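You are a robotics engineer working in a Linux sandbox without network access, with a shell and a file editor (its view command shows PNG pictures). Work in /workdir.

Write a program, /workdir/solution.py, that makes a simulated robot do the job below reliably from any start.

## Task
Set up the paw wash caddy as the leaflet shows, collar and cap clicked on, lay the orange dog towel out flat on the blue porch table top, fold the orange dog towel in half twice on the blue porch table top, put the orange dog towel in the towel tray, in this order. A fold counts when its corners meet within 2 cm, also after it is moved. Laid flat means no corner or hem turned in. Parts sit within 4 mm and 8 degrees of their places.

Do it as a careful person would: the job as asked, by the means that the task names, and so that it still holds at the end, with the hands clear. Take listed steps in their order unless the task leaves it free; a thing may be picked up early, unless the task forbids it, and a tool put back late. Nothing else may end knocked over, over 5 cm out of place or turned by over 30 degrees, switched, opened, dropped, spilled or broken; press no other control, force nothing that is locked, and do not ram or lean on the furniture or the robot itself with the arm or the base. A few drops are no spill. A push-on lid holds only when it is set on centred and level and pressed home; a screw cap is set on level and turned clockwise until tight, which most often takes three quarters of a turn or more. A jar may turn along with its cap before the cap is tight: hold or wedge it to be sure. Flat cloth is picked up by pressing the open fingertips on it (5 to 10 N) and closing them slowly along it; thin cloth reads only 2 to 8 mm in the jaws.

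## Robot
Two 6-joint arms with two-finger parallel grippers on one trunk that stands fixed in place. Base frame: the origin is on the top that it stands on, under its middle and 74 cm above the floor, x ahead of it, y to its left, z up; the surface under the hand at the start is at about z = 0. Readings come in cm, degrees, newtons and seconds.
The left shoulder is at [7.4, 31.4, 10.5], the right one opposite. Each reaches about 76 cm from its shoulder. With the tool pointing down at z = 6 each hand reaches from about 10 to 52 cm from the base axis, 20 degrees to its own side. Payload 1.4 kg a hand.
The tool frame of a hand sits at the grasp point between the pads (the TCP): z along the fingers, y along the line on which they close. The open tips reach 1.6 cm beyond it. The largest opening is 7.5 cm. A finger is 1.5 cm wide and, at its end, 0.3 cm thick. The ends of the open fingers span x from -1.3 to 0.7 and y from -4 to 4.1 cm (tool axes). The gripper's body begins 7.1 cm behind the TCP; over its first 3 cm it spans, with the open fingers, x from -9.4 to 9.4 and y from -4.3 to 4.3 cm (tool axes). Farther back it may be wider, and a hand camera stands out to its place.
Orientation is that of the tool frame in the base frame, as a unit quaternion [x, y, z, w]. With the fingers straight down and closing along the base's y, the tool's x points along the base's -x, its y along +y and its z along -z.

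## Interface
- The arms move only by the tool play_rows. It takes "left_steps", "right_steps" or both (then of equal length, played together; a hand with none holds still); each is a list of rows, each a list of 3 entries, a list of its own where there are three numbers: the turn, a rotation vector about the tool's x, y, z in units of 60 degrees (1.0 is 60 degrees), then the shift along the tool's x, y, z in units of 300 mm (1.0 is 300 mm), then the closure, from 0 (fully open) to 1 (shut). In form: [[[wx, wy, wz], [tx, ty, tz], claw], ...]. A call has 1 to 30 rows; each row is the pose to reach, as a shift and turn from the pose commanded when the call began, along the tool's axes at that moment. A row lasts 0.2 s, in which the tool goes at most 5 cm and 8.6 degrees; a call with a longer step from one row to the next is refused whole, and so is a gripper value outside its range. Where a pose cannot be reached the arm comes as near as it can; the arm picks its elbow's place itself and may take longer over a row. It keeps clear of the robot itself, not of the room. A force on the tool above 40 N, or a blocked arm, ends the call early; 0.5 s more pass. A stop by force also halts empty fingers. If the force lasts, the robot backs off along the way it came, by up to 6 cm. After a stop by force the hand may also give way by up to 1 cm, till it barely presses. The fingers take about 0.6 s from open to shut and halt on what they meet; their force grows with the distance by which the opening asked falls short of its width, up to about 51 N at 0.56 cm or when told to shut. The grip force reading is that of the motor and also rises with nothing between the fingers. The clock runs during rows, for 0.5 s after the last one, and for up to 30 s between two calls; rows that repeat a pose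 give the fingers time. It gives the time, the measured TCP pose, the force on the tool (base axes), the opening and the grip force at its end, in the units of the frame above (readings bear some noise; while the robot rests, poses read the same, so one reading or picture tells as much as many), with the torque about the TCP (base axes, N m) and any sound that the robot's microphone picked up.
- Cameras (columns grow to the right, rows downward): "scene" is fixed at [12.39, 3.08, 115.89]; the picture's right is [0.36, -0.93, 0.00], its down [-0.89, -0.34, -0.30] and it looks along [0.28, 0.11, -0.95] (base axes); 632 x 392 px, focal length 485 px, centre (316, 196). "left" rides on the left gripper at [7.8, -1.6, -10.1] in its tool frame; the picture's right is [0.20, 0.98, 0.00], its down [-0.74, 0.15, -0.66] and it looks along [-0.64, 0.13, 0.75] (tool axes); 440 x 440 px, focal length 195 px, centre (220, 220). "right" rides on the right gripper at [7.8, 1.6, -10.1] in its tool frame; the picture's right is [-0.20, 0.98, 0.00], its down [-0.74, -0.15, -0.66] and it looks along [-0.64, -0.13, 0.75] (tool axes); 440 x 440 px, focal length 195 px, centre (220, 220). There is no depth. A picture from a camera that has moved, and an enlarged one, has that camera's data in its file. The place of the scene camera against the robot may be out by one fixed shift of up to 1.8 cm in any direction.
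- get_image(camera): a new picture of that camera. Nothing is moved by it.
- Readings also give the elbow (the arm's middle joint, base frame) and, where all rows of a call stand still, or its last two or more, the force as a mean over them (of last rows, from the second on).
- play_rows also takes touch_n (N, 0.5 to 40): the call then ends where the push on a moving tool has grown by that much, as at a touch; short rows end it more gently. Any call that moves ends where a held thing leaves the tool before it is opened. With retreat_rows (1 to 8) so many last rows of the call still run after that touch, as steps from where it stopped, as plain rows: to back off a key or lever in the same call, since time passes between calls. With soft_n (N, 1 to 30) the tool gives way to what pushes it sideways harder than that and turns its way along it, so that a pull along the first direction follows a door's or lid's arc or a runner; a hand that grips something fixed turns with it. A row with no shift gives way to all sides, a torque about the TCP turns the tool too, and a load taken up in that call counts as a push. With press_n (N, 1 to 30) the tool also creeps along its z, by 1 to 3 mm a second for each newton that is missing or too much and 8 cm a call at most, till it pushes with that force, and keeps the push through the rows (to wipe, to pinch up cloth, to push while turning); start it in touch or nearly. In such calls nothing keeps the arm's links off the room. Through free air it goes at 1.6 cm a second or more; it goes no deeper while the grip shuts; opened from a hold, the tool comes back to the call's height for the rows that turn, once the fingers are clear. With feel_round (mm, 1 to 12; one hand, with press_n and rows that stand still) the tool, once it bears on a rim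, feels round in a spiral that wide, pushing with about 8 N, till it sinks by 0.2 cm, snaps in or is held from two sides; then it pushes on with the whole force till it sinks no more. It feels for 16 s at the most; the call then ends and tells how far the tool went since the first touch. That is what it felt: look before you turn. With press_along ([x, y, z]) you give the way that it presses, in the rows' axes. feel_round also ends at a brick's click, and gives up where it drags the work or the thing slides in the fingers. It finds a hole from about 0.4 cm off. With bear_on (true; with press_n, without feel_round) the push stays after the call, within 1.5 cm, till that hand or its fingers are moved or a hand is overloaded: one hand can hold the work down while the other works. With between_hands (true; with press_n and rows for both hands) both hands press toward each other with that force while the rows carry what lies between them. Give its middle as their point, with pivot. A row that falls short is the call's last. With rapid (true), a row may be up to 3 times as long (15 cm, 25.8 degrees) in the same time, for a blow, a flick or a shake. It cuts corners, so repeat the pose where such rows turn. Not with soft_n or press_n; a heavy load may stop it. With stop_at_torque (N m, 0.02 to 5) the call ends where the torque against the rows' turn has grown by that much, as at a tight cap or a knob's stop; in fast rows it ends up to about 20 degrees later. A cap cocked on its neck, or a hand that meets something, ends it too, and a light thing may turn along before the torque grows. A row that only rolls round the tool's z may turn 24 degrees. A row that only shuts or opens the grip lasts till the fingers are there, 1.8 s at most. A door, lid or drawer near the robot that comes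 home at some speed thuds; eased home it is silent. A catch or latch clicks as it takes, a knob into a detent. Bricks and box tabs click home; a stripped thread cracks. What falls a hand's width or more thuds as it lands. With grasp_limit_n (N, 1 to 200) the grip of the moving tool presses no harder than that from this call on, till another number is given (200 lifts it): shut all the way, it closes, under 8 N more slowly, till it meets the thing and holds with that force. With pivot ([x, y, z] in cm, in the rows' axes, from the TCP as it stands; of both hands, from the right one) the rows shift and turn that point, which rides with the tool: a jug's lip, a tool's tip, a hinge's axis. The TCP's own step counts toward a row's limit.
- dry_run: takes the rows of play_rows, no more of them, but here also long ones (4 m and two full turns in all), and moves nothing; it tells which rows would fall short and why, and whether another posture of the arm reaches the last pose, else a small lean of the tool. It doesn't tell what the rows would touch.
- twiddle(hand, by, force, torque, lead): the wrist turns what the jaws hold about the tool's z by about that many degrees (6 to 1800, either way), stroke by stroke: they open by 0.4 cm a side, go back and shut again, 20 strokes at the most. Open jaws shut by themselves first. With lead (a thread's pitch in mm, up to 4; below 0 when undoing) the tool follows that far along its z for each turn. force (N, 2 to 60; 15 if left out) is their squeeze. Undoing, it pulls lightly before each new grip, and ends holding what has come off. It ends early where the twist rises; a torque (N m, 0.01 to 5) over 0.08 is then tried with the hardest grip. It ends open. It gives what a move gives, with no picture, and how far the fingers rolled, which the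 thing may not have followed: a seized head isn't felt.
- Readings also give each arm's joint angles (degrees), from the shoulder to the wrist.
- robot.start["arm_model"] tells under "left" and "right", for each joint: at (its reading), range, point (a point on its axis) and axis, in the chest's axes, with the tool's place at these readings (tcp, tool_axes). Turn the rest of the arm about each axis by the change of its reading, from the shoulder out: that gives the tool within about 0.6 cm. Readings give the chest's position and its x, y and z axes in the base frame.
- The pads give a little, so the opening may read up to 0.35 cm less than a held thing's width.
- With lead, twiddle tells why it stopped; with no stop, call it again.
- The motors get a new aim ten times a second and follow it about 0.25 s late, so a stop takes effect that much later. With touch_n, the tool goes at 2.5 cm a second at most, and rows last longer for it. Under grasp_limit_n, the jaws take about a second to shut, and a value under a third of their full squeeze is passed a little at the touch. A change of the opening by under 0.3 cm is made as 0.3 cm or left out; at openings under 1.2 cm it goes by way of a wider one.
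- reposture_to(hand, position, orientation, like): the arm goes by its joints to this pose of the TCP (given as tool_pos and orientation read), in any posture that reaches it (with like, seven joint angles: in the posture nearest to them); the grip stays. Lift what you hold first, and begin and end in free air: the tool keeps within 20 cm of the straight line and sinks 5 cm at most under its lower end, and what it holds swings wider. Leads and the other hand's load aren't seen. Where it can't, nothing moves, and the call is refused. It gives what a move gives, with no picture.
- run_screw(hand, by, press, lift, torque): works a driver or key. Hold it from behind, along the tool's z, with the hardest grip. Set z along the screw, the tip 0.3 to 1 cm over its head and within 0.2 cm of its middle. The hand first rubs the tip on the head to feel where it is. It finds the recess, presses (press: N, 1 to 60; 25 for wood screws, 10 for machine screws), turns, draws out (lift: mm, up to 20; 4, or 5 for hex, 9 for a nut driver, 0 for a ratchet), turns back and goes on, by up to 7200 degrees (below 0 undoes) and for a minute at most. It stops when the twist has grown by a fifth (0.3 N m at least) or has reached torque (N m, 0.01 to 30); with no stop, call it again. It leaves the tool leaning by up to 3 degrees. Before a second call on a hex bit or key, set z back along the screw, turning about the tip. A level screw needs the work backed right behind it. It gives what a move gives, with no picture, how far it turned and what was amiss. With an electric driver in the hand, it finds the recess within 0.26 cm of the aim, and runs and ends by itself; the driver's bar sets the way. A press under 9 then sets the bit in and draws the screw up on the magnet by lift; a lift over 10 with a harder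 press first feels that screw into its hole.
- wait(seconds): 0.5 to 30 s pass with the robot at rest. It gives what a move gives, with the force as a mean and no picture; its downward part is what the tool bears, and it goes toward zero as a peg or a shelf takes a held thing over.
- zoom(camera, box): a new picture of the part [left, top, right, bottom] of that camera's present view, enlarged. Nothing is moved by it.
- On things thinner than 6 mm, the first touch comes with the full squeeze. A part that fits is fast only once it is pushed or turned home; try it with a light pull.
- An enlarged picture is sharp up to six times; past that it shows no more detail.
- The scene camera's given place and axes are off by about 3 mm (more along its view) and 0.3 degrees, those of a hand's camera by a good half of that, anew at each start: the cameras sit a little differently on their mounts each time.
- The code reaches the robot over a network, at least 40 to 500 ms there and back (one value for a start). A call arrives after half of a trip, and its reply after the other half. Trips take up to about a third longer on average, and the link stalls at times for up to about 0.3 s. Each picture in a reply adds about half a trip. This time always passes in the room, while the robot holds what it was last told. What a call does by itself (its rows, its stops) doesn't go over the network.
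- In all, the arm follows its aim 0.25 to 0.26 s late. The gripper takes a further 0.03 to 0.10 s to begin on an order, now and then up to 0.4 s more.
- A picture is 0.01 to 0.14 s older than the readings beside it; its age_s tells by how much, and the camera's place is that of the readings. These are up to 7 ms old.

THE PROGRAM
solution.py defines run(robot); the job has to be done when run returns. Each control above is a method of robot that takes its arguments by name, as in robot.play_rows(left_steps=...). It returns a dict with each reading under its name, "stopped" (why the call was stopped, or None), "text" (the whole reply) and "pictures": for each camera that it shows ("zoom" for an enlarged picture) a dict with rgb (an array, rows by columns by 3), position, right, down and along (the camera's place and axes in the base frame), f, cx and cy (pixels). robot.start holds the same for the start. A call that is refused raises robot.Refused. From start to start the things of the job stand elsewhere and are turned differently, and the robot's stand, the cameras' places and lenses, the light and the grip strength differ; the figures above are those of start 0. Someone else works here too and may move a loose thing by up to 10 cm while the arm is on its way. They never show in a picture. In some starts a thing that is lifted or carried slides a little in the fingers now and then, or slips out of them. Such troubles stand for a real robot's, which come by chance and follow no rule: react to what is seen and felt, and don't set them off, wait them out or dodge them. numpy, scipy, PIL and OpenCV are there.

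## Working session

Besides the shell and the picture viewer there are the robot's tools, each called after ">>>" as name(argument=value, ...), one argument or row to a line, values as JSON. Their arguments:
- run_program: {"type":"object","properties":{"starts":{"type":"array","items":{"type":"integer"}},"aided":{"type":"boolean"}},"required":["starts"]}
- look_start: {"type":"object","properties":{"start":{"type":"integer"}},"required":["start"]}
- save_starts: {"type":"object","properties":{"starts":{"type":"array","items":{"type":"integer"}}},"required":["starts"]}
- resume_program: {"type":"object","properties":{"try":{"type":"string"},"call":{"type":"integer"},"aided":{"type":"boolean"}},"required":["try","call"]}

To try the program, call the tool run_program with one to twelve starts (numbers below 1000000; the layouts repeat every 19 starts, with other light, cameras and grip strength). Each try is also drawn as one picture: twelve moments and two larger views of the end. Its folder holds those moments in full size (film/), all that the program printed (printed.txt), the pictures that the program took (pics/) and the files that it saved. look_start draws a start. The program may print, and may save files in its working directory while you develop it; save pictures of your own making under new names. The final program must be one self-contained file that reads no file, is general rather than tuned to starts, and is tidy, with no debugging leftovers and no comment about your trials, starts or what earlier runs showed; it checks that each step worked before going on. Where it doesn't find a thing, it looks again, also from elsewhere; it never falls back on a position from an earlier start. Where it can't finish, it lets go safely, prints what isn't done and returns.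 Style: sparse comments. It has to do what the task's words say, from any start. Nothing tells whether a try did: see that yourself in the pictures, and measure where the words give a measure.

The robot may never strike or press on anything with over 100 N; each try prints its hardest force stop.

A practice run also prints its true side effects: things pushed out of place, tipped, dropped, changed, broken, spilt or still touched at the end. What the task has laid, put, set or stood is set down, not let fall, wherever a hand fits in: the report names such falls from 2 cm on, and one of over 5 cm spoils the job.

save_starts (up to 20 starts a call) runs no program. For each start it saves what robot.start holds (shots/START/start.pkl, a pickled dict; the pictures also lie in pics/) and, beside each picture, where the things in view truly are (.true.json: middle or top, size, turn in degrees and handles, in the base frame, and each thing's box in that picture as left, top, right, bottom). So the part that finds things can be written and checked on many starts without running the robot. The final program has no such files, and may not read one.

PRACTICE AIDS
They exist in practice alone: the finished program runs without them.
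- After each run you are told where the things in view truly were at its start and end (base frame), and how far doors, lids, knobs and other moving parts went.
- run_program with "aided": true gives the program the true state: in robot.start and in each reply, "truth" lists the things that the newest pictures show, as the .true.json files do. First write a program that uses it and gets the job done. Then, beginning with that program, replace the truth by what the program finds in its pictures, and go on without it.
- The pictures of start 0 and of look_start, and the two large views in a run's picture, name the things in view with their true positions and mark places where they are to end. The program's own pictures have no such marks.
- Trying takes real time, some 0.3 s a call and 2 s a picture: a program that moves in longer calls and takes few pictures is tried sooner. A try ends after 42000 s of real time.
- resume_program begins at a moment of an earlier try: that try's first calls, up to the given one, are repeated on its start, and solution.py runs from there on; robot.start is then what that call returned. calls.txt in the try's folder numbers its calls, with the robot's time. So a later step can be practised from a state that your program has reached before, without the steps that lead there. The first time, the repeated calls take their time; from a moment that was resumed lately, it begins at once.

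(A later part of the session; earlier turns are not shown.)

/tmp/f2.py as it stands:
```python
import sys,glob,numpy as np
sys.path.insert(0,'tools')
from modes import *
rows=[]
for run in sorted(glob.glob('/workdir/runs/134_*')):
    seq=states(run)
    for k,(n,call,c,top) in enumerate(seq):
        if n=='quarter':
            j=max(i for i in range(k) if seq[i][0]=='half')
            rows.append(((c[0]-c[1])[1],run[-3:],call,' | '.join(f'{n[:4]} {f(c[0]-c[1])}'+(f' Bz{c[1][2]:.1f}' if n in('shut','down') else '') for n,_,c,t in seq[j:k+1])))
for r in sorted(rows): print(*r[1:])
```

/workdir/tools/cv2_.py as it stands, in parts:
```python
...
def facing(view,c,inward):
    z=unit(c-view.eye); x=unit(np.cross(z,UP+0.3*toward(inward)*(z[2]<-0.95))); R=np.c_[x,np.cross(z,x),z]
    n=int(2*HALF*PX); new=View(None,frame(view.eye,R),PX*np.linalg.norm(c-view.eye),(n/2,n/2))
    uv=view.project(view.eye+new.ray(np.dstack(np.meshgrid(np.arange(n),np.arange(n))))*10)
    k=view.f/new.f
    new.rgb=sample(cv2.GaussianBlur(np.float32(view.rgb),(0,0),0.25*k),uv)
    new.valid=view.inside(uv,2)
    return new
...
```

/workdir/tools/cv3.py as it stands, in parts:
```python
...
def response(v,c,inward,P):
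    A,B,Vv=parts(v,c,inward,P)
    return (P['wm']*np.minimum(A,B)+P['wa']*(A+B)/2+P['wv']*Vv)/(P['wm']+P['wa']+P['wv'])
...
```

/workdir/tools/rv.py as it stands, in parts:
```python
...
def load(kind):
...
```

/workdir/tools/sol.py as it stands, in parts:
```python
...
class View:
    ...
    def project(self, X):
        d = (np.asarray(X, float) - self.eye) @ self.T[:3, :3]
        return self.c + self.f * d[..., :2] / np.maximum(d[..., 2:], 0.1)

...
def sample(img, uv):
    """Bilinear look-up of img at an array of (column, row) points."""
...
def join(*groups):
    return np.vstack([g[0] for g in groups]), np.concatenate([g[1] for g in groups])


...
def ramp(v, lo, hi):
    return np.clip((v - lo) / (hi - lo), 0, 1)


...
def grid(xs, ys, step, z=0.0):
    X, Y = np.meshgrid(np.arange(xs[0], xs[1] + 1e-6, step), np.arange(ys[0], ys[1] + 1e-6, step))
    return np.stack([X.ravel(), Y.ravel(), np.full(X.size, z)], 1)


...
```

View /workdir/v/a.png

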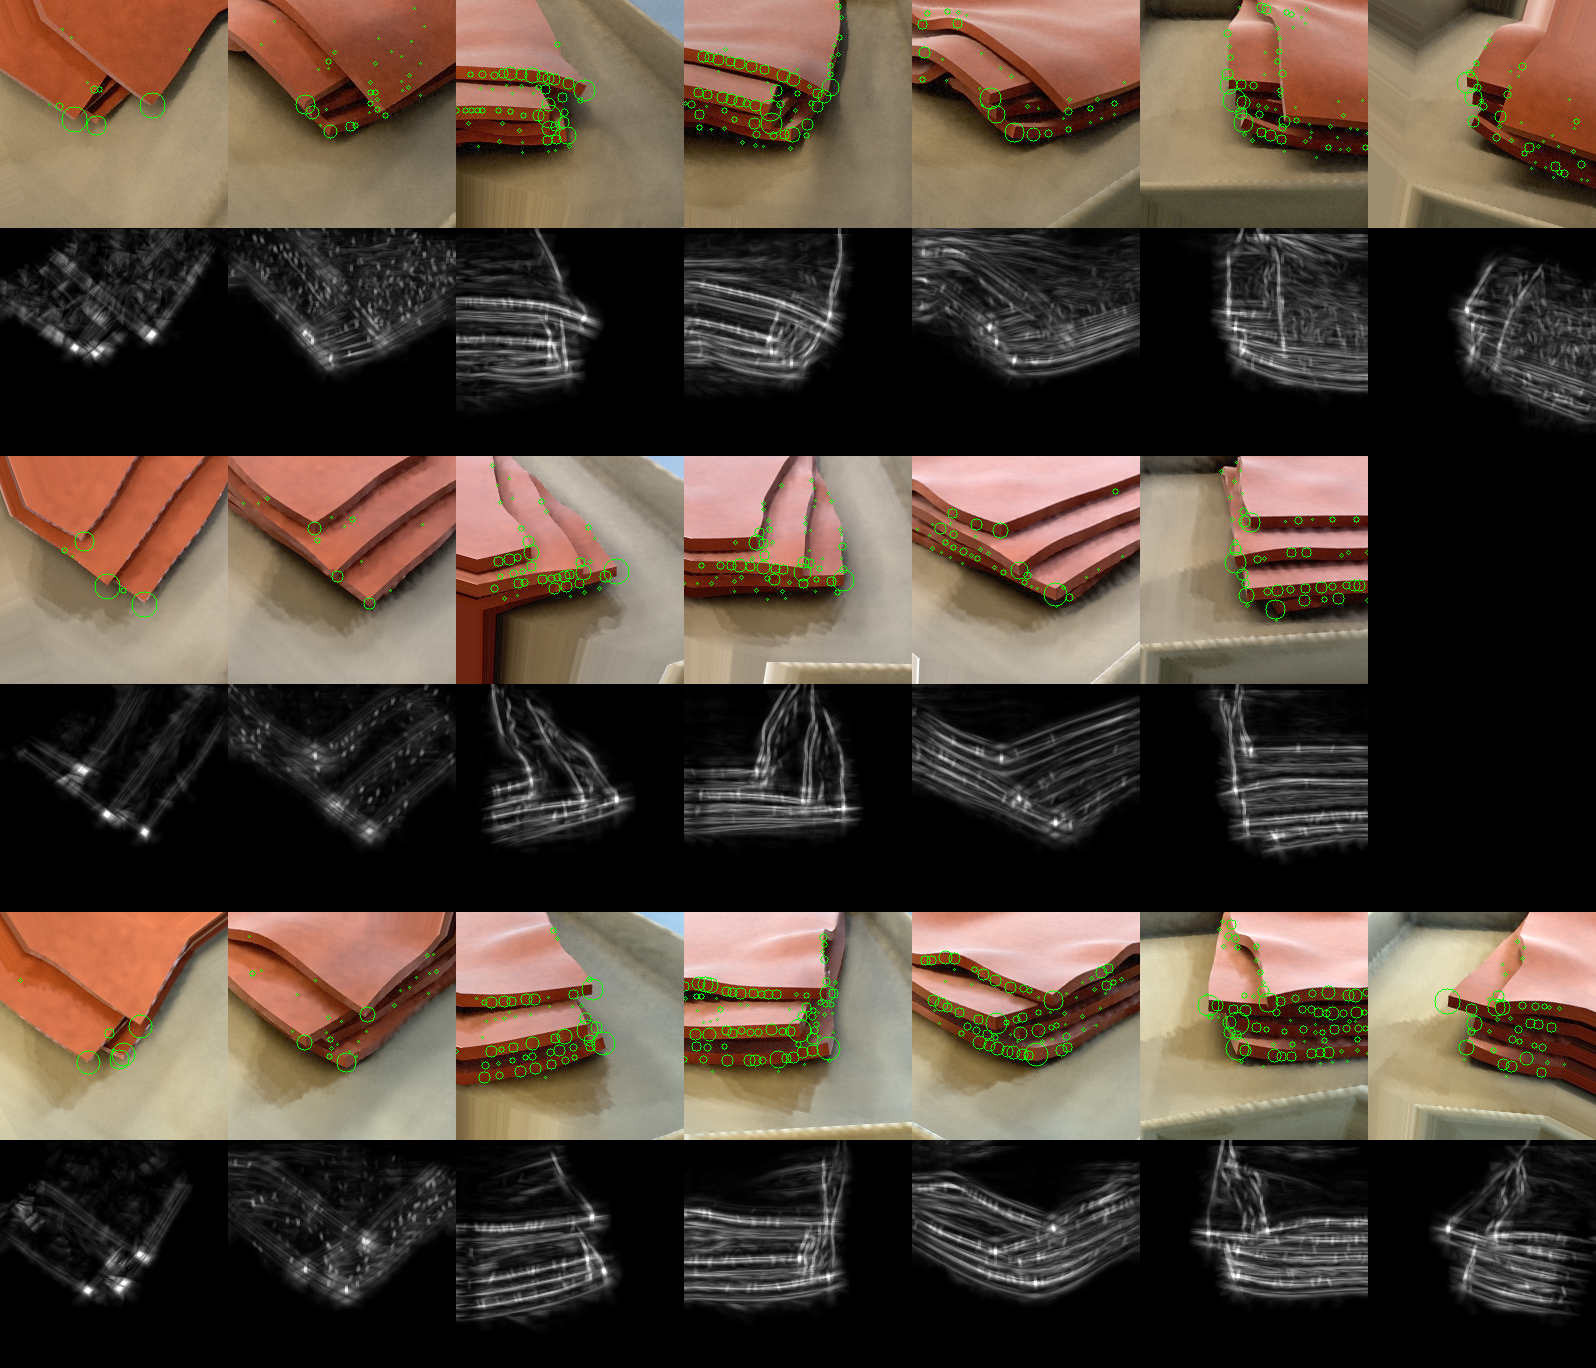

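```bash
cd /workdir && nproc && cat > tools/cv4.py <<'EOF'
import sys; sys.path.insert(0,'/workdir/tools')
from cv3 import *
import multiprocessing as mp
cv2.setNumThreads(1)
def disk(r): 
    r=int(round(r)); return cv2.getStructuringElement(cv2.MORPH_ELLIPSE,(2*r+1,2*r+1))
def vote(views,maps,c,n,Q):
    X=np.stack(np.meshgrid(*[np.arange(-3.2,3.3,0.1)]*2,np.arange(-1.8,2.2,0.1)),-1).reshape(-1,3)+c
    uv=[v.project(X) for v in views]; sh=np.zeros((len(views),2))
    maps=[np.float32(np.maximum(m-Q['base'],0)**Q['pow']) for m in maps]
    D=grid((-12,12),(-12,12),1)[:,:2]
    for r in Q['rs']:
        M=[cv2.GaussianBlur(cv2.dilate(m,disk(r)),(0,0),max(1,r/2)) for m in maps]
        found=[]; score=[]
        vals=np.array([sample(m,u+s) for m,u,s in zip(M,uv,sh)])
        S=vals.mean(0); cand=np.flatnonzero(S>0.15*S.max()); vals=vals[:,cand]; U=np.array([u[cand] for u in uv]); alive=np.ones(len(cand),bool)
        for k in range(n+2):
            S=vals.mean(0)*alive; j=S.argmax(); found.append(X[cand[j]]); score.append(S[j])
            vals=vals*ramp(np.linalg.norm(U-U[:,j,None],axis=2),r+2,r+6)
            alive&=np.linalg.norm(X[cand]-X[cand[j]],axis=1)>0.42
        F=np.array(found[:n])
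        for i,(v,m) in enumerate(zip(views,maps)):
            m=cv2.GaussianBlur(cv2.dilate(m,disk(1)),(0,0),1.5)
            g=sample(m,v.project(F)[:,None]+D).sum(0)*np.exp(-(D**2).sum(1)/2/Q['sig']**2)
            sh[i]=D[g.argmax()]
    return np.array(found),np.array(score)**(1/Q['pow']),sh
Q=dict(base=0.25,pow=1.5,rs=(6,3,2),sig=12)
def align(F,K):
    best=(9e9,None)
    for f in F:
        for k in K:
            o=f-k
            if np.linalg.norm(o)<1.4:
                e=np.minimum(np.linalg.norm(F[:,None]-o-K,axis=2).min(0),0.4).sum()+0.05*np.linalg.norm(o)
                if e<best[0]: best=(e,o)
    return np.zeros(3) if best[1] is None else best[1]
def one(d,P=P,Q=Q):
    c=d['c']; vs=[facing(v,c,d['inward']) for v in d['V']]; R=[response(v,c,d['inward'],P) for v in vs]
    return vote(vs,R,c,len(d['K']),Q)
def show(d,res):
    F,s,sh=res; K=d['K']; n=len(K); o=align(F,K); dist=np.linalg.norm(F[:,None]-o-K,axis=2)
    est=np.linalg.norm(F[:n,None,:2]-F[:n,:2],axis=2).max()
    return '%-10s %s true %.2f est %.2f | '%(d['kind'],d['name'],d['max'],est)+' '.join('%s%.2f'%('0123'[r.argmin()]+':' if r.min()<0.4 else 'x:',q) for r,q in zip(dist,s))+'  off %s shift %.1f nv %d'%(o.round(1),np.abs(sh).mean(),len(sh))
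if __name__=='__main__':
    D=sum((load(k) for k in sys.argv[1:]),[])
    with mp.Pool() as p: res=p.map(one,D)
    for d,r in zip(D,res): print(show(d,r))
EOF
time OMP_NUM_THREADS=1 OPENBLAS_NUM_THREADS=1 python3 tools/cv4.py tray quarter 'half*'
```

```text
2
tray       134/0742 true 2.55 est 2.55 | 3:0.58 0:0.46 1:0.45 2:0.42 x:0.24 x:0.21  off [-0.3  0.3  0. ] shift 1.5 nv 10
tray       142/0644 true 2.83 est 2.83 | 1:0.59 2:0.49 3:0.47 x:0.25 0:0.22 x:0.19  off [-0.1 -0.3  0.1] shift 1.5 nv 9
tray       142/0879 true 3.34 est 3.36 | 2:0.61 3:0.55 1:0.33 x:0.29 x:0.27 x:0.23  off [ 0.  -0.4  0.1] shift 1.8 nv 9
tray       144/0751 true 1.97 est 1.97 | 2:0.60 3:0.58 0:0.52 1:0.27 x:0.26 x:0.23  off [-0.6 -0.3  0.3] shift 3.0 nv 10
tray       145/0499 true 1.89 est 2.25 | 3:0.56 2:0.53 1:0.46 x:0.25 x:0.22 x:0.21  off [ 0.2 -0.6  0.5] shift 3.5 nv 10
tray       145/0739 true 1.63 est 1.56 | 3:0.48 2:0.44 0:0.35 x:0.33 x:0.25 x:0.21  off [ 0.2 -0.5  0.4] shift 2.8 nv 10
tray       147/0584 true 2.47 est 2.38 | 3:0.63 2:0.57 0:0.50 1:0.46 x:0.25 x:0.23  off [ 0.7 -0.1  0.3] shift 2.4 nv 10
tray       148/0580 true 2.43 est 1.98 | 3:0.52 2:0.50 1:0.31 x:0.20 x:0.19 x:0.18  off [0.8 0.4 0. ] shift 2.6 nv 10
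tray       148/0783 true 2.24 est 2.28 | 3:0.62 2:0.53 1:0.40 0:0.25 x:0.20 x:0.20  off [0.8 0.4 0. ] shift 2.7 nv 10
tray       148/0962 true 1.68 est 1.66 | 2:0.61 3:0.56 1:0.36 0:0.24 x:0.20 x:0.19  off [ 0.9  0.3 -0.1] shift 3.1 nv 10
tray       149/0620 true 2.12 est 2.12 | 3:0.62 1:0.60 2:0.48 0:0.48 x:0.29 x:0.20  off [ 0.2 -0.8  0. ] shift 1.6 nv 9
tray       149/0814 true 2.37 est 2.37 | 2:0.55 3:0.54 1:0.52 0:0.24 x:0.23 x:0.23  off [ 0.2 -0.8  0.1] shift 1.5 nv 9
tray       149/1052 true 3.06 est 3.06 | 3:0.64 1:0.54 0:0.49 2:0.44 x:0.24 x:0.22  off [ 0.1 -0.8  0.1] shift 1.7 nv 9
tray       150/0857 true 5.39 est 2.77 | 1:0.60 0:0.53 x:0.23 x:0.20 x:0.20 x:0.20  off [-0.4  0.  -0.3] shift 2.3 nv 9
tray       151/0531 true 4.59 est 2.83 | 1:0.65 3:0.51 2:0.40 x:0.22 x:0.20 x:0.20  off [-0.2 -0.8  0.1] shift 3.0 nv 10
tray       151/0766 true 1.98 est 1.91 | 0:0.54 2:0.54 1:0.51 3:0.42 x:0.26 x:0.25  off [-0.1 -0.8 -0.1] shift 2.7 nv 9
tray       152/0769 true 2.64 est 2.60 | 0:0.54 1:0.48 3:0.46 2:0.41 x:0.20 x:0.19  off [ 0.8 -0.7  0.2] shift 2.9 nv 9
tray       153/0588 true 2.51 est 2.51 | 2:0.57 1:0.54 3:0.44 0:0.24 x:0.23 x:0.22  off [-0.   0.1  0. ] shift 1.9 nv 10
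tray       153/0782 true 0.81 est 0.81 | 3:0.57 1:0.49 0:0.45 2:0.43 x:0.29 x:0.22  off [-0.   0.1  0.1] shift 1.8 nv 10
quarter    134/0694 true 1.89 est 1.84 | 3:0.62 0:0.54 2:0.52 1:0.37 x:0.25 x:0.24  off [-0.4  0.2  0.2] shift 1.4 nv 6
quarter    142/0598 true 2.80 est 2.81 | 3:0.60 1:0.49 2:0.40 0:0.35 x:0.25 x:0.25  off [ 0.1 -0.4  0.2] shift 2.3 nv 6
quarter    142/0832 true 3.13 est 3.22 | 2:0.47 3:0.41 1:0.41 x:0.29 x:0.22 x:0.21  off [ 0.1 -0.2  0.1] shift 2.0 nv 5
quarter    144/0703 true 1.41 est 3.42 | 2:0.55 3:0.55 0:0.50 x:0.21 x:0.19 x:0.19  off [-0.4 -0.2  0.3] shift 3.2 nv 6
quarter    145/0451 true 1.56 est 4.24 | 2:0.59 1:0.34 3:0.27 x:0.26 x:0.23 x:0.20  off [ 0.2 -0.1  0.1] shift 3.4 nv 5
quarter    145/0691 true 1.17 est 1.08 | 1:0.48 0:0.46 2:0.44 3:0.36 x:0.25 x:0.22  off [ 0.2 -0.4  0.5] shift 3.4 nv 6
quarter    147/0535 true 1.84 est 1.84 | 3:0.51 2:0.50 1:0.37 0:0.33 x:0.28 x:0.28  off [0.6 0.2 0.1] shift 2.6 nv 5
quarter    147/0981 true 3.35 est 3.35 | 2:0.55 3:0.55 0:0.49 1:0.46 x:0.23 x:0.21  off [0.7 0.1 0.1] shift 2.5 nv 5
quarter    148/0532 true 1.06 est 1.02 | 3:0.58 2:0.47 0:0.39 1:0.29 x:0.22 x:0.22  off [ 0.8  0.3 -0.1] shift 2.7 nv 6
quarter    148/0735 true 1.49 est 1.56 | 3:0.61 0:0.47 1:0.45 2:0.45 x:0.25 x:0.25  off [ 0.8  0.6 -0.3] shift 2.4 nv 5
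quarter    148/0914 true 1.60 est 1.60 | 2:0.51 3:0.48 1:0.33 0:0.26 x:0.26 x:0.25  off [0.9 0.3 0. ] shift 2.3 nv 5
quarter    149/0574 true 2.06 est 2.00 | 3:0.63 1:0.57 2:0.48 0:0.45 x:0.34 x:0.26  off [-0.1 -0.6  0. ] shift 1.0 nv 5
quarter    149/0768 true 2.73 est 2.73 | 1:0.59 2:0.53 0:0.48 3:0.43 x:0.23 x:0.20  off [-0.1 -0.7  0.1] shift 1.2 nv 5
quarter    149/1006 true 2.37 est 2.33 | 2:0.56 3:0.51 0:0.44 1:0.29 x:0.28 x:0.26  off [-0.1 -0.5  0. ] shift 1.7 nv 5
quarter    150/0558 true 3.74 est 3.80 | 3:0.51 2:0.48 1:0.47 0:0.27 x:0.23 x:0.19  off [-0.7  0.1 -0.1] shift 1.8 nv 6
quarter    150/0811 true 3.03 est 3.13 | 1:0.58 2:0.55 0:0.40 3:0.39 x:0.25 x:0.21  off [-0.6  0.1 -0.1] shift 2.4 nv 6
quarter    151/0482 true 1.93 est 2.38 | 2:0.47 1:0.45 3:0.45 x:0.43 x:0.40 x:0.36  off [ 0.4 -0.7  0. ] shift 1.4 nv 4
quarter    151/0719 true 1.61 est 0.70 | 2:0.38 x:0.34 x:0.33 0:0.30 3:0.28 1:0.24  off [ 0.1 -0.6  0. ] shift 1.6 nv 5
quarter    152/0478 true 2.56 est 2.20 | x:0.54 1:0.38 x:0.36 0:0.35 x:0.30 x:0.28  off [ 0.3 -0.4 -0.3] shift 2.5 nv 4
quarter    152/0722 true 1.75 est 2.60 | 0:0.41 x:0.41 3:0.40 x:0.31 x:0.31 x:0.30  off [ 0.1 -0.9 -0.1] shift 2.0 nv 4
quarter    153/0540 true 1.43 est 1.43 | 2:0.54 0:0.43 1:0.38 3:0.34 x:0.23 x:0.22  off [-0.3 -0.   0.1] shift 1.9 nv 6
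quarter    153/0734 true 1.00 est 1.00 | 1:0.63 3:0.58 2:0.55 0:0.54 x:0.27 x:0.23  off [-0.2 -0.1  0.1] shift 1.9 nv 7
half_left  134/0639 true 1.40 est 1.32 | 0:0.61 1:0.58 x:0.23 x:0.20  off [-0.3  0.6  0.2] shift 1.8 nv 6
half_right 134/0655 true 0.45 est 0.45 | 1:0.62 0:0.44 x:0.19 x:0.19  off [-0.4  0.3  0.1] shift 1.4 nv 7
half_left  143/0757 true 1.13 est 0.99 | x:0.64 x:0.36 0:0.20 x:0.18  off [-0.4  0.3  0.1] shift 1.4 nv 6
half_right 143/0773 true 0.30 est 0.30 | 1:0.55 0:0.48 x:0.25 x:0.18  off [-0.2  0.4  0. ] shift 2.4 nv 7
half_left  145/0398 true 1.90 est 1.90 | 0:0.52 1:0.51 x:0.22 x:0.19  off [-0.  -0.2  0. ] shift 1.6 nv 6
half_right 145/0414 true 0.22 est 0.45 | 1:0.30 x:0.22 x:0.12 x:0.10  off [-0.  -0.2  0.1] shift 4.7 nv 7
half_left  147/0482 true 1.20 est 1.10 | 0:0.62 1:0.55 x:0.29 x:0.21  off [0.8 0.2 0.2] shift 2.5 nv 4
half_right 147/0498 true 0.10 est 0.22 | 1:0.50 0:0.28 x:0.18 x:0.15  off [ 0.5 -0.1  0.2] shift 1.8 nv 7
half_left  147/0928 true 2.48 est 2.34 | 0:0.66 1:0.49 x:0.15 x:0.13  off [0.7 0.4 0.2] shift 2.3 nv 5
half_right 147/0944 true 0.41 est 0.51 | 1:0.49 0:0.46 x:0.20 x:0.19  off [ 0.5 -0.1  0.1] shift 1.8 nv 7
half_left  148/0682 true 1.40 est 1.41 | 0:0.52 1:0.39 x:0.18 x:0.18  off [0.3 0.7 0. ] shift 2.4 nv 5
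half_right 148/0698 true 0.22 est 0.20 | 0:0.47 1:0.36 x:0.23 x:0.19  off [ 0.7  0.8 -0.2] shift 4.4 nv 7
half_left  150/0503 true 1.64 est 1.56 | 0:0.62 1:0.33 x:0.29 x:0.26  off [-1.1  0.7  0. ] shift 2.4 nv 5
half_right 150/0519 true 0.28 est 0.28 | 0:0.49 1:0.48 x:0.24 x:0.22  off [-0.6  0.  -0.2] shift 3.1 nv 7
half_left  151/0431 true 2.48 est 2.48 | 1:0.64 0:0.61 x:0.25 x:0.23  off [-0.4 -0.7  0.1] shift 4.0 nv 5
half_right 151/0447 true 0.92 est 1.39 | 1:0.52 x:0.25 x:0.12 x:0.09  off [ 0.  -0.9  0.1] shift 2.9 nv 7
half_left  151/0666 true 1.70 est 1.71 | 1:0.63 0:0.61 x:0.29 x:0.27  off [-0.1 -0.6  0.2] shift 2.0 nv 5
half_right 151/0682 true 0.36 est 0.36 | 0:0.36 1:0.20 x:0.12 x:0.10  off [ 0.1 -0.7  0.3] shift 4.3 nv 7
half_left  152/0429 true 2.55 est 2.62 | 0:0.69 1:0.55 x:0.21 x:0.20  off [ 0.8 -0.4  0. ] shift 0.5 nv 3
half_right 152/0443 true 0.64 est 0.41 | x:0.41 1:0.25 x:0.20 0:0.18  off [ 0.4 -1.1  0.3] shift 2.3 nv 6
half_left  153/0485 true 1.12 est 1.12 | 0:0.68 1:0.52 x:0.17 x:0.16  off [-0.1  0.4  0.1] shift 1.7 nv 5
half_right 153/0501 true 0.50 est 0.22 | 1:0.57 x:0.21 0:0.14 x:0.12  off [-0.2 -0.   0. ] shift 2.6 nv 7
real	1m4.061s
user	1m59.297s
sys	0m1.523s
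```

```bash
cd /workdir && cat tools/cyc.py | head -50; python3 tools/cyc.py '143*'
```

```text
"""cyc.py RUNGLOB: one line per fold cycle"""
import sys,re,glob,ast,numpy as np
np.set_printoptions(suppress=True,precision=1,floatmode='fixed',linewidth=250,sign='+')
def mx(c): return np.linalg.norm(c[:,None,:2]-c[:,:2],axis=2).max()
def cycles(pat):
  out=[]
  for R in sorted(glob.glob('/workdir/runs/'+pat+'*')):
    cur=None; lifts=0; combs=0; t0=0; P0={}
    for l in open(R+'/log.txt'):
        h=re.match(r'\[(\d+) t=(\d+) r=(\d+)\]',l)
        if not h: continue
        if 'PARAMS0' in l: lifts=combs=0; t0=int(h[3]); P0=ast.literal_eval(l.split('PARAMS0')[1].strip())
        if re.search(r'\] towel \[',l): lifts+=1
        if '] comb' in l: combs+=1
        m=re.search(r'TOWEL (\w+) (\[\[.*\]\]) top (\S+)',l)
        if m:
            c=np.array(ast.literal_eval(m.group(2))); st=m.group(1)
            if st=='flat':
                order=[int(np.argmax((c-c.mean(0))[:,:2]@d)) for d in ([-1,1],[1,1],[1,-1],[-1,-1])]
                cur=dict(run=R,call=int(h[1]),P=P0,lifts=lifts-1,combs=combs,secs=int(h[3])-t0,grips=[]); out.append(cur)
            if cur is not None: cur[st]=c[order]; cur[st+'_call']=int(h[1]); cur[st+'_top']=float(m[3])
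        m=re.search(r'\] grip (.*)',l)
        if m and cur is not None and lifts==cur['lifts']+1+('half' in cur)+('quarter' in cur): cur['grips'].append(m[1])
  return out
if __name__=='__main__':
  for o in cycles(sys.argv[1]):
    s='%s %4d L%2d c%d %4ds'%(o['run'][-3:],o['call'],o['lifts'],o['combs'],o['secs'])
    if 'half' in o:
        H=o['half'][:,:2]; s+=' H %.1f %s%s'%(max(np.linalg.norm(H[0]-H[1]),np.linalg.norm(H[3]-H[2])),H[0]-H[1],H[3]-H[2])
    if 'quarter' in o:
        Q=o['quarter'][:,:2]; s+=' Q %.1f %s%s%s t%.1f'%(mx(Q),*(Q[[0,1,3]]-Q[2]),o['quarter_top'])
    if 'tray' in o:
        T=o['tray'][:,:2]@np.array([[0,1],[-1,0]]); s+=' T %.1f %s%s%s g%s'%(mx(T),*(T[[0,1,3]]-T[2]),o['grips'][-1])
    print(s)
142  527 L12 c9 2219s H 2.1 [+1.3 -1.7][+0.1 +0.3] Q 2.8 [-0.7 -0.3][-2.6 +0.3][+0.2 +0.2] t3.4 T 2.8 [-1.2 -1.2][-2.6 -0.6][+0.2 -1.0] g0.83
142  762 L 6 c0 1115s H 2.7 [+2.5 -0.9][+1.0 -0.3] Q 3.1 [+0.4 -1.9][-2.0 -0.6][+1.1 -0.2] t4.8 T 3.3 [+0.3 -1.4][-1.5 -1.4][+1.1 +0.7] g0.83
143  707 L21 c3 3562s H 1.1 [+0.8 -0.8][+0.0 +0.3] Q 1.9 [-1.1 -1.0][-1.7 -0.5][+0.0 +0.3] t3.7
144  631 L16 c12 3137s H 1.8 [+0.1 -1.8][-0.7 +0.9] Q 1.4 [+0.4 +0.0][+0.2 +1.4][+0.0 +0.5] t3.4 T 2.0 [-1.0 -0.7][+0.0 +1.0][-0.8 +0.2] g0.9
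145  351 L 2 c0  409s H 1.9 [+0.1 -1.9][+0.1 -0.2] Q 1.6 [+0.3 -0.2][-0.8 +0.9][+0.3 -0.1] t3.6 T 1.9 [+0.1 -1.6][-1.0 -0.1][+0.6 -1.1] g0.47 0.38
145  619 L 6 c0 1272s H 1.2 [-0.1 -1.2][+0.0 -0.2] Q 1.2 [-1.0 -0.5][-0.6 +0.6][-0.1 -0.2] t3.5 T 1.6 [-0.5 -0.9][+0.7 +0.2][+0.6 -0.2] g0.89
147  440 L 5 c3 1037s H 1.2 [+0.1 -1.2][+0.0 +0.1] Q 1.8 [-0.5 -0.7][-1.8 +0.4][+0.0 +0.1] t4.0 T 2.5 [-1.3 -0.8][-2.4 -0.6][-0.5 -0.2] g0.48 0.42
147  883 L16 c6 2797s H 2.5 [+1.6 -1.9][-0.4 -0.1] Q 3.4 [-2.0 -0.5][-3.3 +0.6][-0.4 -0.1] t3.2
148  460 L 5 c2 1010s H 1.5 [+0.1 -1.5][+0.3 +0.1] Q 1.1 [+0.5 -0.3][+0.8 +0.7][+0.4 +0.0] t4.0 T 2.4 [+1.7 -1.0][+2.4 +0.4][+1.0 -1.0] g0.86
148  638 L 3 c0  527s H 1.4 [+0.1 -1.4][-0.1 +0.2] Q 1.5 [-0.7 -0.1][-1.1 +1.0][-0.1 +0.2] t3.5 T 2.2 [-1.0 -2.0][-0.9 -0.7][+0.1 -1.0] g0.9
148  844 L 3 c0  504s H 1.7 [+0.1 -1.7][+0.3 -0.4] Q 1.6 [+0.9 -0.5][+0.9 +1.1][+0.5 -0.2] t3.8 T 1.7 [+0.3 -1.2][+0.8 +0.4][+0.0 -1.0] g0.83
149  504 L 8 c1 1378s H 2.0 [+0.0 -2.0][-0.2 +0.1] Q 2.1 [-2.0 -0.5][-2.0 +0.1][-0.2 +0.1] t3.4 T 2.1 [-1.9 -0.5][-1.9 -0.1][+0.1 +0.2] g0.99
149  699 L 4 c1  742s H 1.5 [+0.1 -1.5][-0.4 +0.2] Q 2.7 [-1.9 -0.7][-2.7 +0.4][-0.3 +0.1] t3.0 T 2.4 [-1.5 -1.3][-2.1 +0.1][+0.0 -1.0] g0.92
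149  936 L 6 c1 1119s H 1.2 [-0.6 -1.0][-0.2 -0.4] Q 2.4 [-0.6 -1.0][+0.5 +1.1][-0.1 -0.3] t5.2 T 3.1 [-1.9 -1.2][+0.0 +1.2][-0.9 -1.0] g0.88
150  459 L 2 c0  298s H 1.6 [+1.3 -1.0][+0.2 +0.2] Q 3.7 [-2.0 -2.2][-3.1 -1.7][+0.0 +0.4] t3.6
150  740 L10 c6 1850s H 2.0 [+1.5 -1.3][-0.1 +0.1] Q 3.0 [-2.1 -1.4][-3.0 +0.4][+0.0 +0.1] t2.9 T 5.4 [-5.0 -0.9][-5.3 +1.0][-0.9 -0.4] g0.85
151  386 L 4 c0  640s H 2.5 [+1.9 -1.6][+0.9 -0.2] Q 1.9 [+1.8 +0.7][+0.1 +1.2][+0.7 -0.4] t3.8 T 4.6 [-0.6 -2.9][-1.2 -1.4][-1.6 -4.3] g0.87
151  622 L 4 c1  981s H 1.7 [-0.1 -1.7][+0.2 +0.3] Q 1.6 [+0.1 +0.4][+0.8 +1.4][+0.1 +0.3] t3.8 T 2.0 [-1.4 -0.5][+0.1 +0.8][-1.0 -0.7] g0.87
152  387 L 3 c0  495s H 2.5 [+1.8 -1.8][-0.5 -0.4] Q 2.6 [+1.6 +1.3][-0.4 +0.9][-0.4 -0.3] t4.4
152  654 L 8 c0 1669s H 1.6 [-0.1 -1.6][-0.6 +0.7] Q 1.7 [+0.0 +0.8][+0.7 +1.6][-0.5 +0.6] t3.6 T 2.6 [+1.0 +1.0][+2.1 +1.4][-0.3 +0.3] g0.97
153  440 L 7 c0 1147s H 1.1 [+0.2 -1.1][+0.4 -0.3] Q 1.4 [+0.1 -0.4][+0.4 +1.0][+0.3 -0.4] t4.0 T 2.5 [-0.7 -1.2][+0.5 +1.0][-0.1 -1.4] g0.86
153  658 L 3 c1  677s H 1.8 [-0.3 -1.8][+0.2 -0.2] Q 1.0 [+0.0 +0.9][+0.0 +0.7][+0.0 -0.1] t4.0 T 0.8 [+0.1 +0.4][+0.4 +0.7][+0.1 +0.1] g0.5 0.49
```

```bash
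cd /workdir && cat tools/f2.py; python3 tools/f2.py '143*' 2>&1 | head -60
```

```text
"""f2.py RUNGLOB: one line per second fold"""
import sys,re,glob,ast,numpy as np
np.set_printoptions(suppress=True,precision=1,floatmode='fixed',linewidth=250,sign='+')
num=lambda s:np.array(re.findall(r'-?\d+\.?\d*(?:e-?\d+)?',s),float)
def folds(pat):
  out=[]
  for R in sorted(glob.glob('/workdir/runs/'+pat+'*')):
    order=[0,1,2,3]; cur=None; P={}
    for l in open(R+'/log.txt'):
        if 'PARAMS ' in l: P=ast.literal_eval(l.split('PARAMS')[1].strip())
        m=re.search(r'\[(\d+) .*TOWEL (\w+) (\[\[.*\]\])',l)
        if m:
            c=np.array(ast.literal_eval(m.group(3))); st=m.group(2)
            if st=='flat': order=[int(np.argmax((c-c.mean(0))[:,:2]@d)) for d in ([-1,1],[1,1],[1,-1],[-1,-1])]; cur=None
            if st=='half': cur=dict(run=R,call=int(m[1]),P=P,corners=[])
            if cur is not None:
                cur[st]=c[order]
                if st=='quarter': cur['callq']=int(m[1]); out.append(cur); cur=None
        if cur is not None:
            m=re.search(r'\] (holds|shut|grip|a |folded\?|release tilt|placed)(.*)',l)
            if m: cur['_'+m[1].strip()]=num(m[2])
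            m=re.search(r'\] corner (\w+) (\[.*?\]) (\[.*?\]|None) tip (.*)',l)
            if m: cur['corners'].append((m[1],num(m[2])+(num(m[3]) if m[3]!='None' else np.nan),num(m[4])))
  return out
def mx(c): return np.linalg.norm(c[:,None,:2]-c[:,:2],axis=2).max()
if __name__=='__main__':
  for o in sorted(folds(sys.argv[1]),key=lambda o:o['quarter'][1,0]-o['quarter'][2,0]):
    H,S,G,D,Q=(o[k][:,:2] for k in('half','shut','drag','down','quarter')); cs=o['corners']
    print(o['run'][-3:],o['call'],'b%.1f a%.1f g%.2f'%(o['_holds'][1],o['_holds'][0],o['_grip'][0]),'HAB',H[0]-H[1],'s0-B',cs[0][1]-H[1],'ends-C',*[c[1]-G[2] for c in cs[-3:]],'Cmv',Q[2]-G[2],'down B',D[1]-D[2],'A',D[0]-D[2],'Q B',Q[1]-Q[2],'A',Q[0]-Q[2],'%.1f'%mx(Q))
147 917 b4.6 a3.3 g0.48 HAB [+1.6 -1.9] s0-B [+3.0 +0.1] ends-C [+0.5 +0.0] [+0.5 +0.1] [+0.5 +0.2] Cmv [+0.0 +0.1] down B [-4.3 +2.3] A [-2.3 +1.4] Q B [-3.3 +0.6] A [-2.0 -0.5] 3.4
150 492 b4.8 a3.2 g1.03 HAB [+1.3 -1.0] s0-B [+1.0 -0.3] ends-C [-0.7 +0.6] [-0.8 +1.0] [-1.1 +0.9] Cmv [+0.1 +0.2] down B [-3.3 +2.6] A [-2.4 +1.1] Q B [-3.1 -1.7] A [-2.0 -2.2] 3.7
150 773 b4.8 a3.3 g0.52 HAB [+1.5 -1.3] s0-B [+1.3 +0.7] ends-C [-0.8 +0.5] [-1.0 +0.3] [-1.1 +0.7] Cmv [+0.0 -0.3] down B [-4.0 +2.6] A [-1.2 +1.7] Q B [-3.0 +0.4] A [-2.1 -1.4] 3.0
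149 732 b4.9 a3.2 g0.62 HAB [+0.1 -1.5] s0-B [+0.6 -0.5] ends-C [-0.0 -0.4] [-0.2 -0.7] [+0.2 -0.4] Cmv [+0.2 +0.3] down B [-3.7 +3.1] A [-2.3 +1.2] Q B [-2.7 +0.4] A [-1.9 -0.7] 2.7
142 560 b4.6 a3.3 g0.49 HAB [+1.3 -1.7] s0-B [+1.8 -0.2] ends-C [+0.2 -0.2] [+0.3 -0.2] [+0.1 -0.1] Cmv [-0.1 +0.1] down B [-2.9 +2.8] A [-1.1 +1.6] Q B [-2.6 +0.3] A [-0.7 -0.3] 2.8
142 796 b4.6 a3.2 g1.22 HAB [+2.5 -0.9] s0-B [+1.8 -0.9] ends-C [+1.3 -0.4] [+1.3 -0.4] [+0.9 -0.3] Cmv [-0.1 -0.4] down B [-2.1 +3.4] A [-0.8 +3.2] Q B [-2.0 -0.6] A [+0.4 -1.9] 3.1
149 537 b4.8 a3.3 g0.53 HAB [+0.0 -2.0] s0-B [+0.6 -0.3] ends-C [+0.0 -0.2] [+0.2 -0.1] [-0.0 -0.2] Cmv [+0.1 +0.1] down B [-3.6 +2.6] A [-2.4 +1.2] Q B [-2.0 +0.1] A [-2.0 -0.5] 2.1
147 473 b4.6 a3.3 g0.61 HAB [+0.1 -1.2] s0-B [+1.4 -0.1] ends-C [+0.8 +0.1] [+0.9 +0.1] [+1.2 +0.2] Cmv [+0.1 -0.2] down B [-2.3 +3.1] A [-3.0 +1.8] Q B [-1.8 +0.4] A [-0.5 -0.7] 1.8
143 744 b4.8 a3.3 g0.62 HAB [+0.8 -0.8] s0-B [+0.4 +0.6] ends-C [-0.0 +0.7] [-0.4 +0.9] [-0.4 +1.0] Cmv [+0.1 +0.0] down B [-2.9 +2.3] A [-1.6 +1.6] Q B [-1.7 -0.5] A [-1.1 -1.0] 1.9
148 671 b4.7 a3.1 g0.48 HAB [+0.1 -1.4] s0-B [+0.6 +0.6] ends-C [+0.9 +0.5] [+0.7 +0.6] [+0.9 +0.6] Cmv [+0.1 -0.1] down B [-3.5 +4.1] A [-1.5 +1.7] Q B [-1.1 +1.0] A [-0.7 -0.1] 1.5
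145 385 b4.6 a3.2 g0.52 HAB [+0.1 -1.9] s0-B [-0.6 +0.0] ends-C [+0.5 -0.7] [+0.4 -0.9] [+0.6 -0.4] Cmv [+0.0 +0.0] down B [-1.5 +2.1] A [-0.4 +1.1] Q B [-0.8 +0.9] A [+0.3 -0.2] 1.6
145 653 b4.5 a3.2 g0.51 HAB [-0.1 -1.2] s0-B [-0.1 -0.4] ends-C [+0.0 -0.5] [-0.1 -0.7] [+0.0 -0.2] Cmv [+0.0 +0.0] down B [-3.1 +2.9] A [-1.6 +1.2] Q B [-0.6 +0.6] A [-1.0 -0.5] 1.2
152 422 b5.1 a3.2 g0.51 HAB [+1.8 -1.8] s0-B [+0.7 -0.4] ends-C [+0.8 -0.6] [+0.9 -1.0] [+1.0 -0.5] Cmv [+0.0 -0.1] down B [-1.2 +1.4] A [+1.4 +1.2] Q B [-0.4 +0.9] A [+1.6 +1.3] 2.6
153 694 b5.1 a3.1 g0.56 HAB [-0.3 -1.8] s0-B [-0.4 +0.3] ends-C [+0.3 +0.2] [+0.2 +0.2] [+0.3 +0.6] Cmv [+0.0 -0.4] down B [-1.1 +2.0] A [-0.3 +1.1] Q B [+0.0 +0.7] A [+0.0 +0.9] 1.0
151 420 b4.7 a3.2 g0.51 HAB [+1.9 -1.6] s0-B [+0.3 -0.5] ends-C [+1.0 -0.9] [+0.9 -1.1] [+1.3 -0.5] Cmv [+0.1 -0.2] down B [-1.9 +2.6] A [+1.6 +0.7] Q B [+0.1 +1.2] A [+1.8 +0.7] 1.9
144 664 b4.9 a3.3 g0.50 HAB [+0.1 -1.8] s0-B [-1.0 +0.1] ends-C [-0.6 +0.3] [-0.6 +0.6] [-0.1 +0.5] Cmv [-0.4 +0.5] down B [-1.7 +2.8] A [-0.4 +1.4] Q B [+0.2 +1.4] A [+0.4 +0.0] 1.4
153 474 b4.9 a3.1 g0.58 HAB [+0.2 -1.1] s0-B [-0.1 +0.3] ends-C [+0.6 +0.1] [+0.6 +0.0] [+1.0 +0.4] Cmv [+0.2 -0.1] down B [-1.9 +3.4] A [+0.2 +1.4] Q B [+0.4 +1.0] A [+0.1 -0.4] 1.4
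149 969 b4.9 a3.2 g0.51 HAB [-0.6 -1.0] s0-B [-0.4 -0.5] ends-C [+0.1 -0.9] [+0.4 -1.1] [+0.9 -0.7] Cmv [+0.4 -0.3] down B [-1.7 +2.2] A [-1.1 +1.5] Q B [+0.5 +1.1] A [-0.6 -1.0] 2.4
152 688 b4.9 a3.2 g0.62 HAB [-0.1 -1.6] s0-B [+0.4 -0.4] ends-C [+0.8 -0.3] [+0.7 -0.2] [+1.0 -0.3] Cmv [+0.0 +0.0] down B [-1.5 +2.7] A [-0.5 +2.3] Q B [+0.7 +1.6] A [+0.0 +0.8] 1.7
148 494 b4.9 a3.0 g0.55 HAB [+0.1 -1.5] s0-B [+0.5 +0.6] ends-C [+1.1 +0.6] [+1.0 +0.4] [+1.5 +0.7] Cmv [-0.2 +0.1] down B [-2.4 +4.5] A [+0.0 +1.5] Q B [+0.8 +0.7] A [+0.5 -0.3] 1.1
151 655 b4.7 a3.2 g0.53 HAB [-0.1 -1.7] s0-B [-0.6 -0.5] ends-C [+0.3 -0.4] [-0.0 -0.6] [+0.4 -0.1] Cmv [+0.2 -0.4] down B [-1.5 +3.6] A [+0.0 +1.7] Q B [+0.8 +1.4] A [+0.1 +0.4] 1.6
148 877 b4.8 a3.1 g0.46 HAB [+0.1 -1.7] s0-B [-0.0 +0.6] ends-C [+1.2 +0.2] [+1.2 -0.1] [+1.3 +0.4] Cmv [-0.1 -0.2] down B [-0.2 +2.3] A [+0.2 +1.4] Q B [+0.9 +1.1] A [+0.9 -0.5] 1.6
```

```bash
cd /workdir && cat > tools/cv5.py <<'EOF'
import sys; sys.path.insert(0,'/workdir/tools')
from cv4 import *
D=load('*'); rows=[]
for name in sys.argv[1:]:
    d=[d for d in D if d['name']==name][0]; c=d['c']
    vs=[facing(v,c,d['inward']) for v in d['V']]; R=[response(v,c,d['inward'],P) for v in vs]
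    res=vote(vs,R,c,len(d['K']),Q); F,s,sh=res; print(show(d,res),d['ae'],sh.tolist(),d['K']-c)
    o=align(F,d['K']); row=[];row2=[]
    for v,r,h in list(zip(vs,R,sh))[-7:]:
        im=np.uint8(np.clip((v.rgb[...,::-1]/255)**0.7*280,0,255)).copy()
        for u in v.project(d['K']+o)+h: cv2.circle(im,(int(u[0]),int(u[1])),2,(0,255,0),-1)
        for u in v.project(F[:len(d['K'])])+h: cv2.circle(im,(int(u[0]),int(u[1])),6,(255,255,0),1)
        row.append(im); row2.append(cv2.cvtColor(np.uint8(np.clip(r*330,0,255)),cv2.COLOR_GRAY2BGR))
    for r in (row,row2): rows.append(np.hstack((r+[0*r[0]]*7)[:7])[30:190])
cv2.imwrite('/workdir/v/a.png',np.vstack(rows))
EOF
python3 tools/cv5.py 151/0719 152/0478 145/0414 145/0451 144/0703 2>&1 | grep -v "^ \["
```

```text
quarter    151/0719 true 1.61 est 0.70 | 2:0.38 x:0.34 x:0.33 0:0.30 3:0.28 1:0.24  off [ 0.1 -0.6  0. ] shift 1.6 nv 5 [(-90, 33), (-68, 33), (-45, 33), (-22, 33), (0, 33)] [[-1.0, 0.0], [0.0, 3.0], [0.0, 4.0], [4.0, 1.0], [1.0, 2.0]] [[-1.14 -0.08 -0.7 ]
quarter    152/0478 true 2.56 est 2.20 | x:0.54 1:0.38 x:0.36 0:0.35 x:0.30 x:0.28  off [ 0.3 -0.4 -0.3] shift 2.5 nv 4 [(-90, 33), (-68, 33), (-45, 33), (-22, 33)] [[3.0, 5.0], [-2.0, 1.0], [3.0, -2.0], [4.0, 0.0]] [[-2.92  0.68 -1.  ]
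half_right 145/0414 true 0.22 est 0.45 | 1:0.30 x:0.22 x:0.12 x:0.10  off [-0.  -0.2  0.1] shift 4.7 nv 7 [(0, 85), (0, 55), (-90, 33), (-68, 33), (-45, 33), (-22, 33), (0, 33)] [[-4.0, 2.0], [-4.0, -5.0], [1.0, 4.0], [1.0, -5.0], [-1.0, -12.0], [12.0, -8.0], [4.0, -3.0]] [[-0.5   0.92  0.  ]
quarter    145/0451 true 1.56 est 4.24 | 2:0.59 1:0.34 3:0.27 x:0.26 x:0.23 x:0.20  off [ 0.2 -0.1  0.1] shift 3.4 nv 5 [(-90, 33), (-68, 33), (-45, 33), (-22, 33), (0, 33)] [[-4.0, 5.0], [5.0, -4.0], [4.0, -1.0], [0.0, -1.0], [-7.0, 3.0]] [[-0.38  0.55 -0.9 ]
quarter    144/0703 true 1.41 est 3.42 | 2:0.55 3:0.55 0:0.50 x:0.21 x:0.19 x:0.19  off [-0.4 -0.2  0.3] shift 3.2 nv 6 [(0, 55), (-90, 33), (-68, 33), (-45, 33), (-22, 33), (0, 33)] [[-6.0, -5.0], [-1.0, 8.0], [2.0, -1.0], [2.0, 0.0], [-1.0, 1.0], [6.0, -5.0]] [[ 0.3   0.02 -0.9 ]
```

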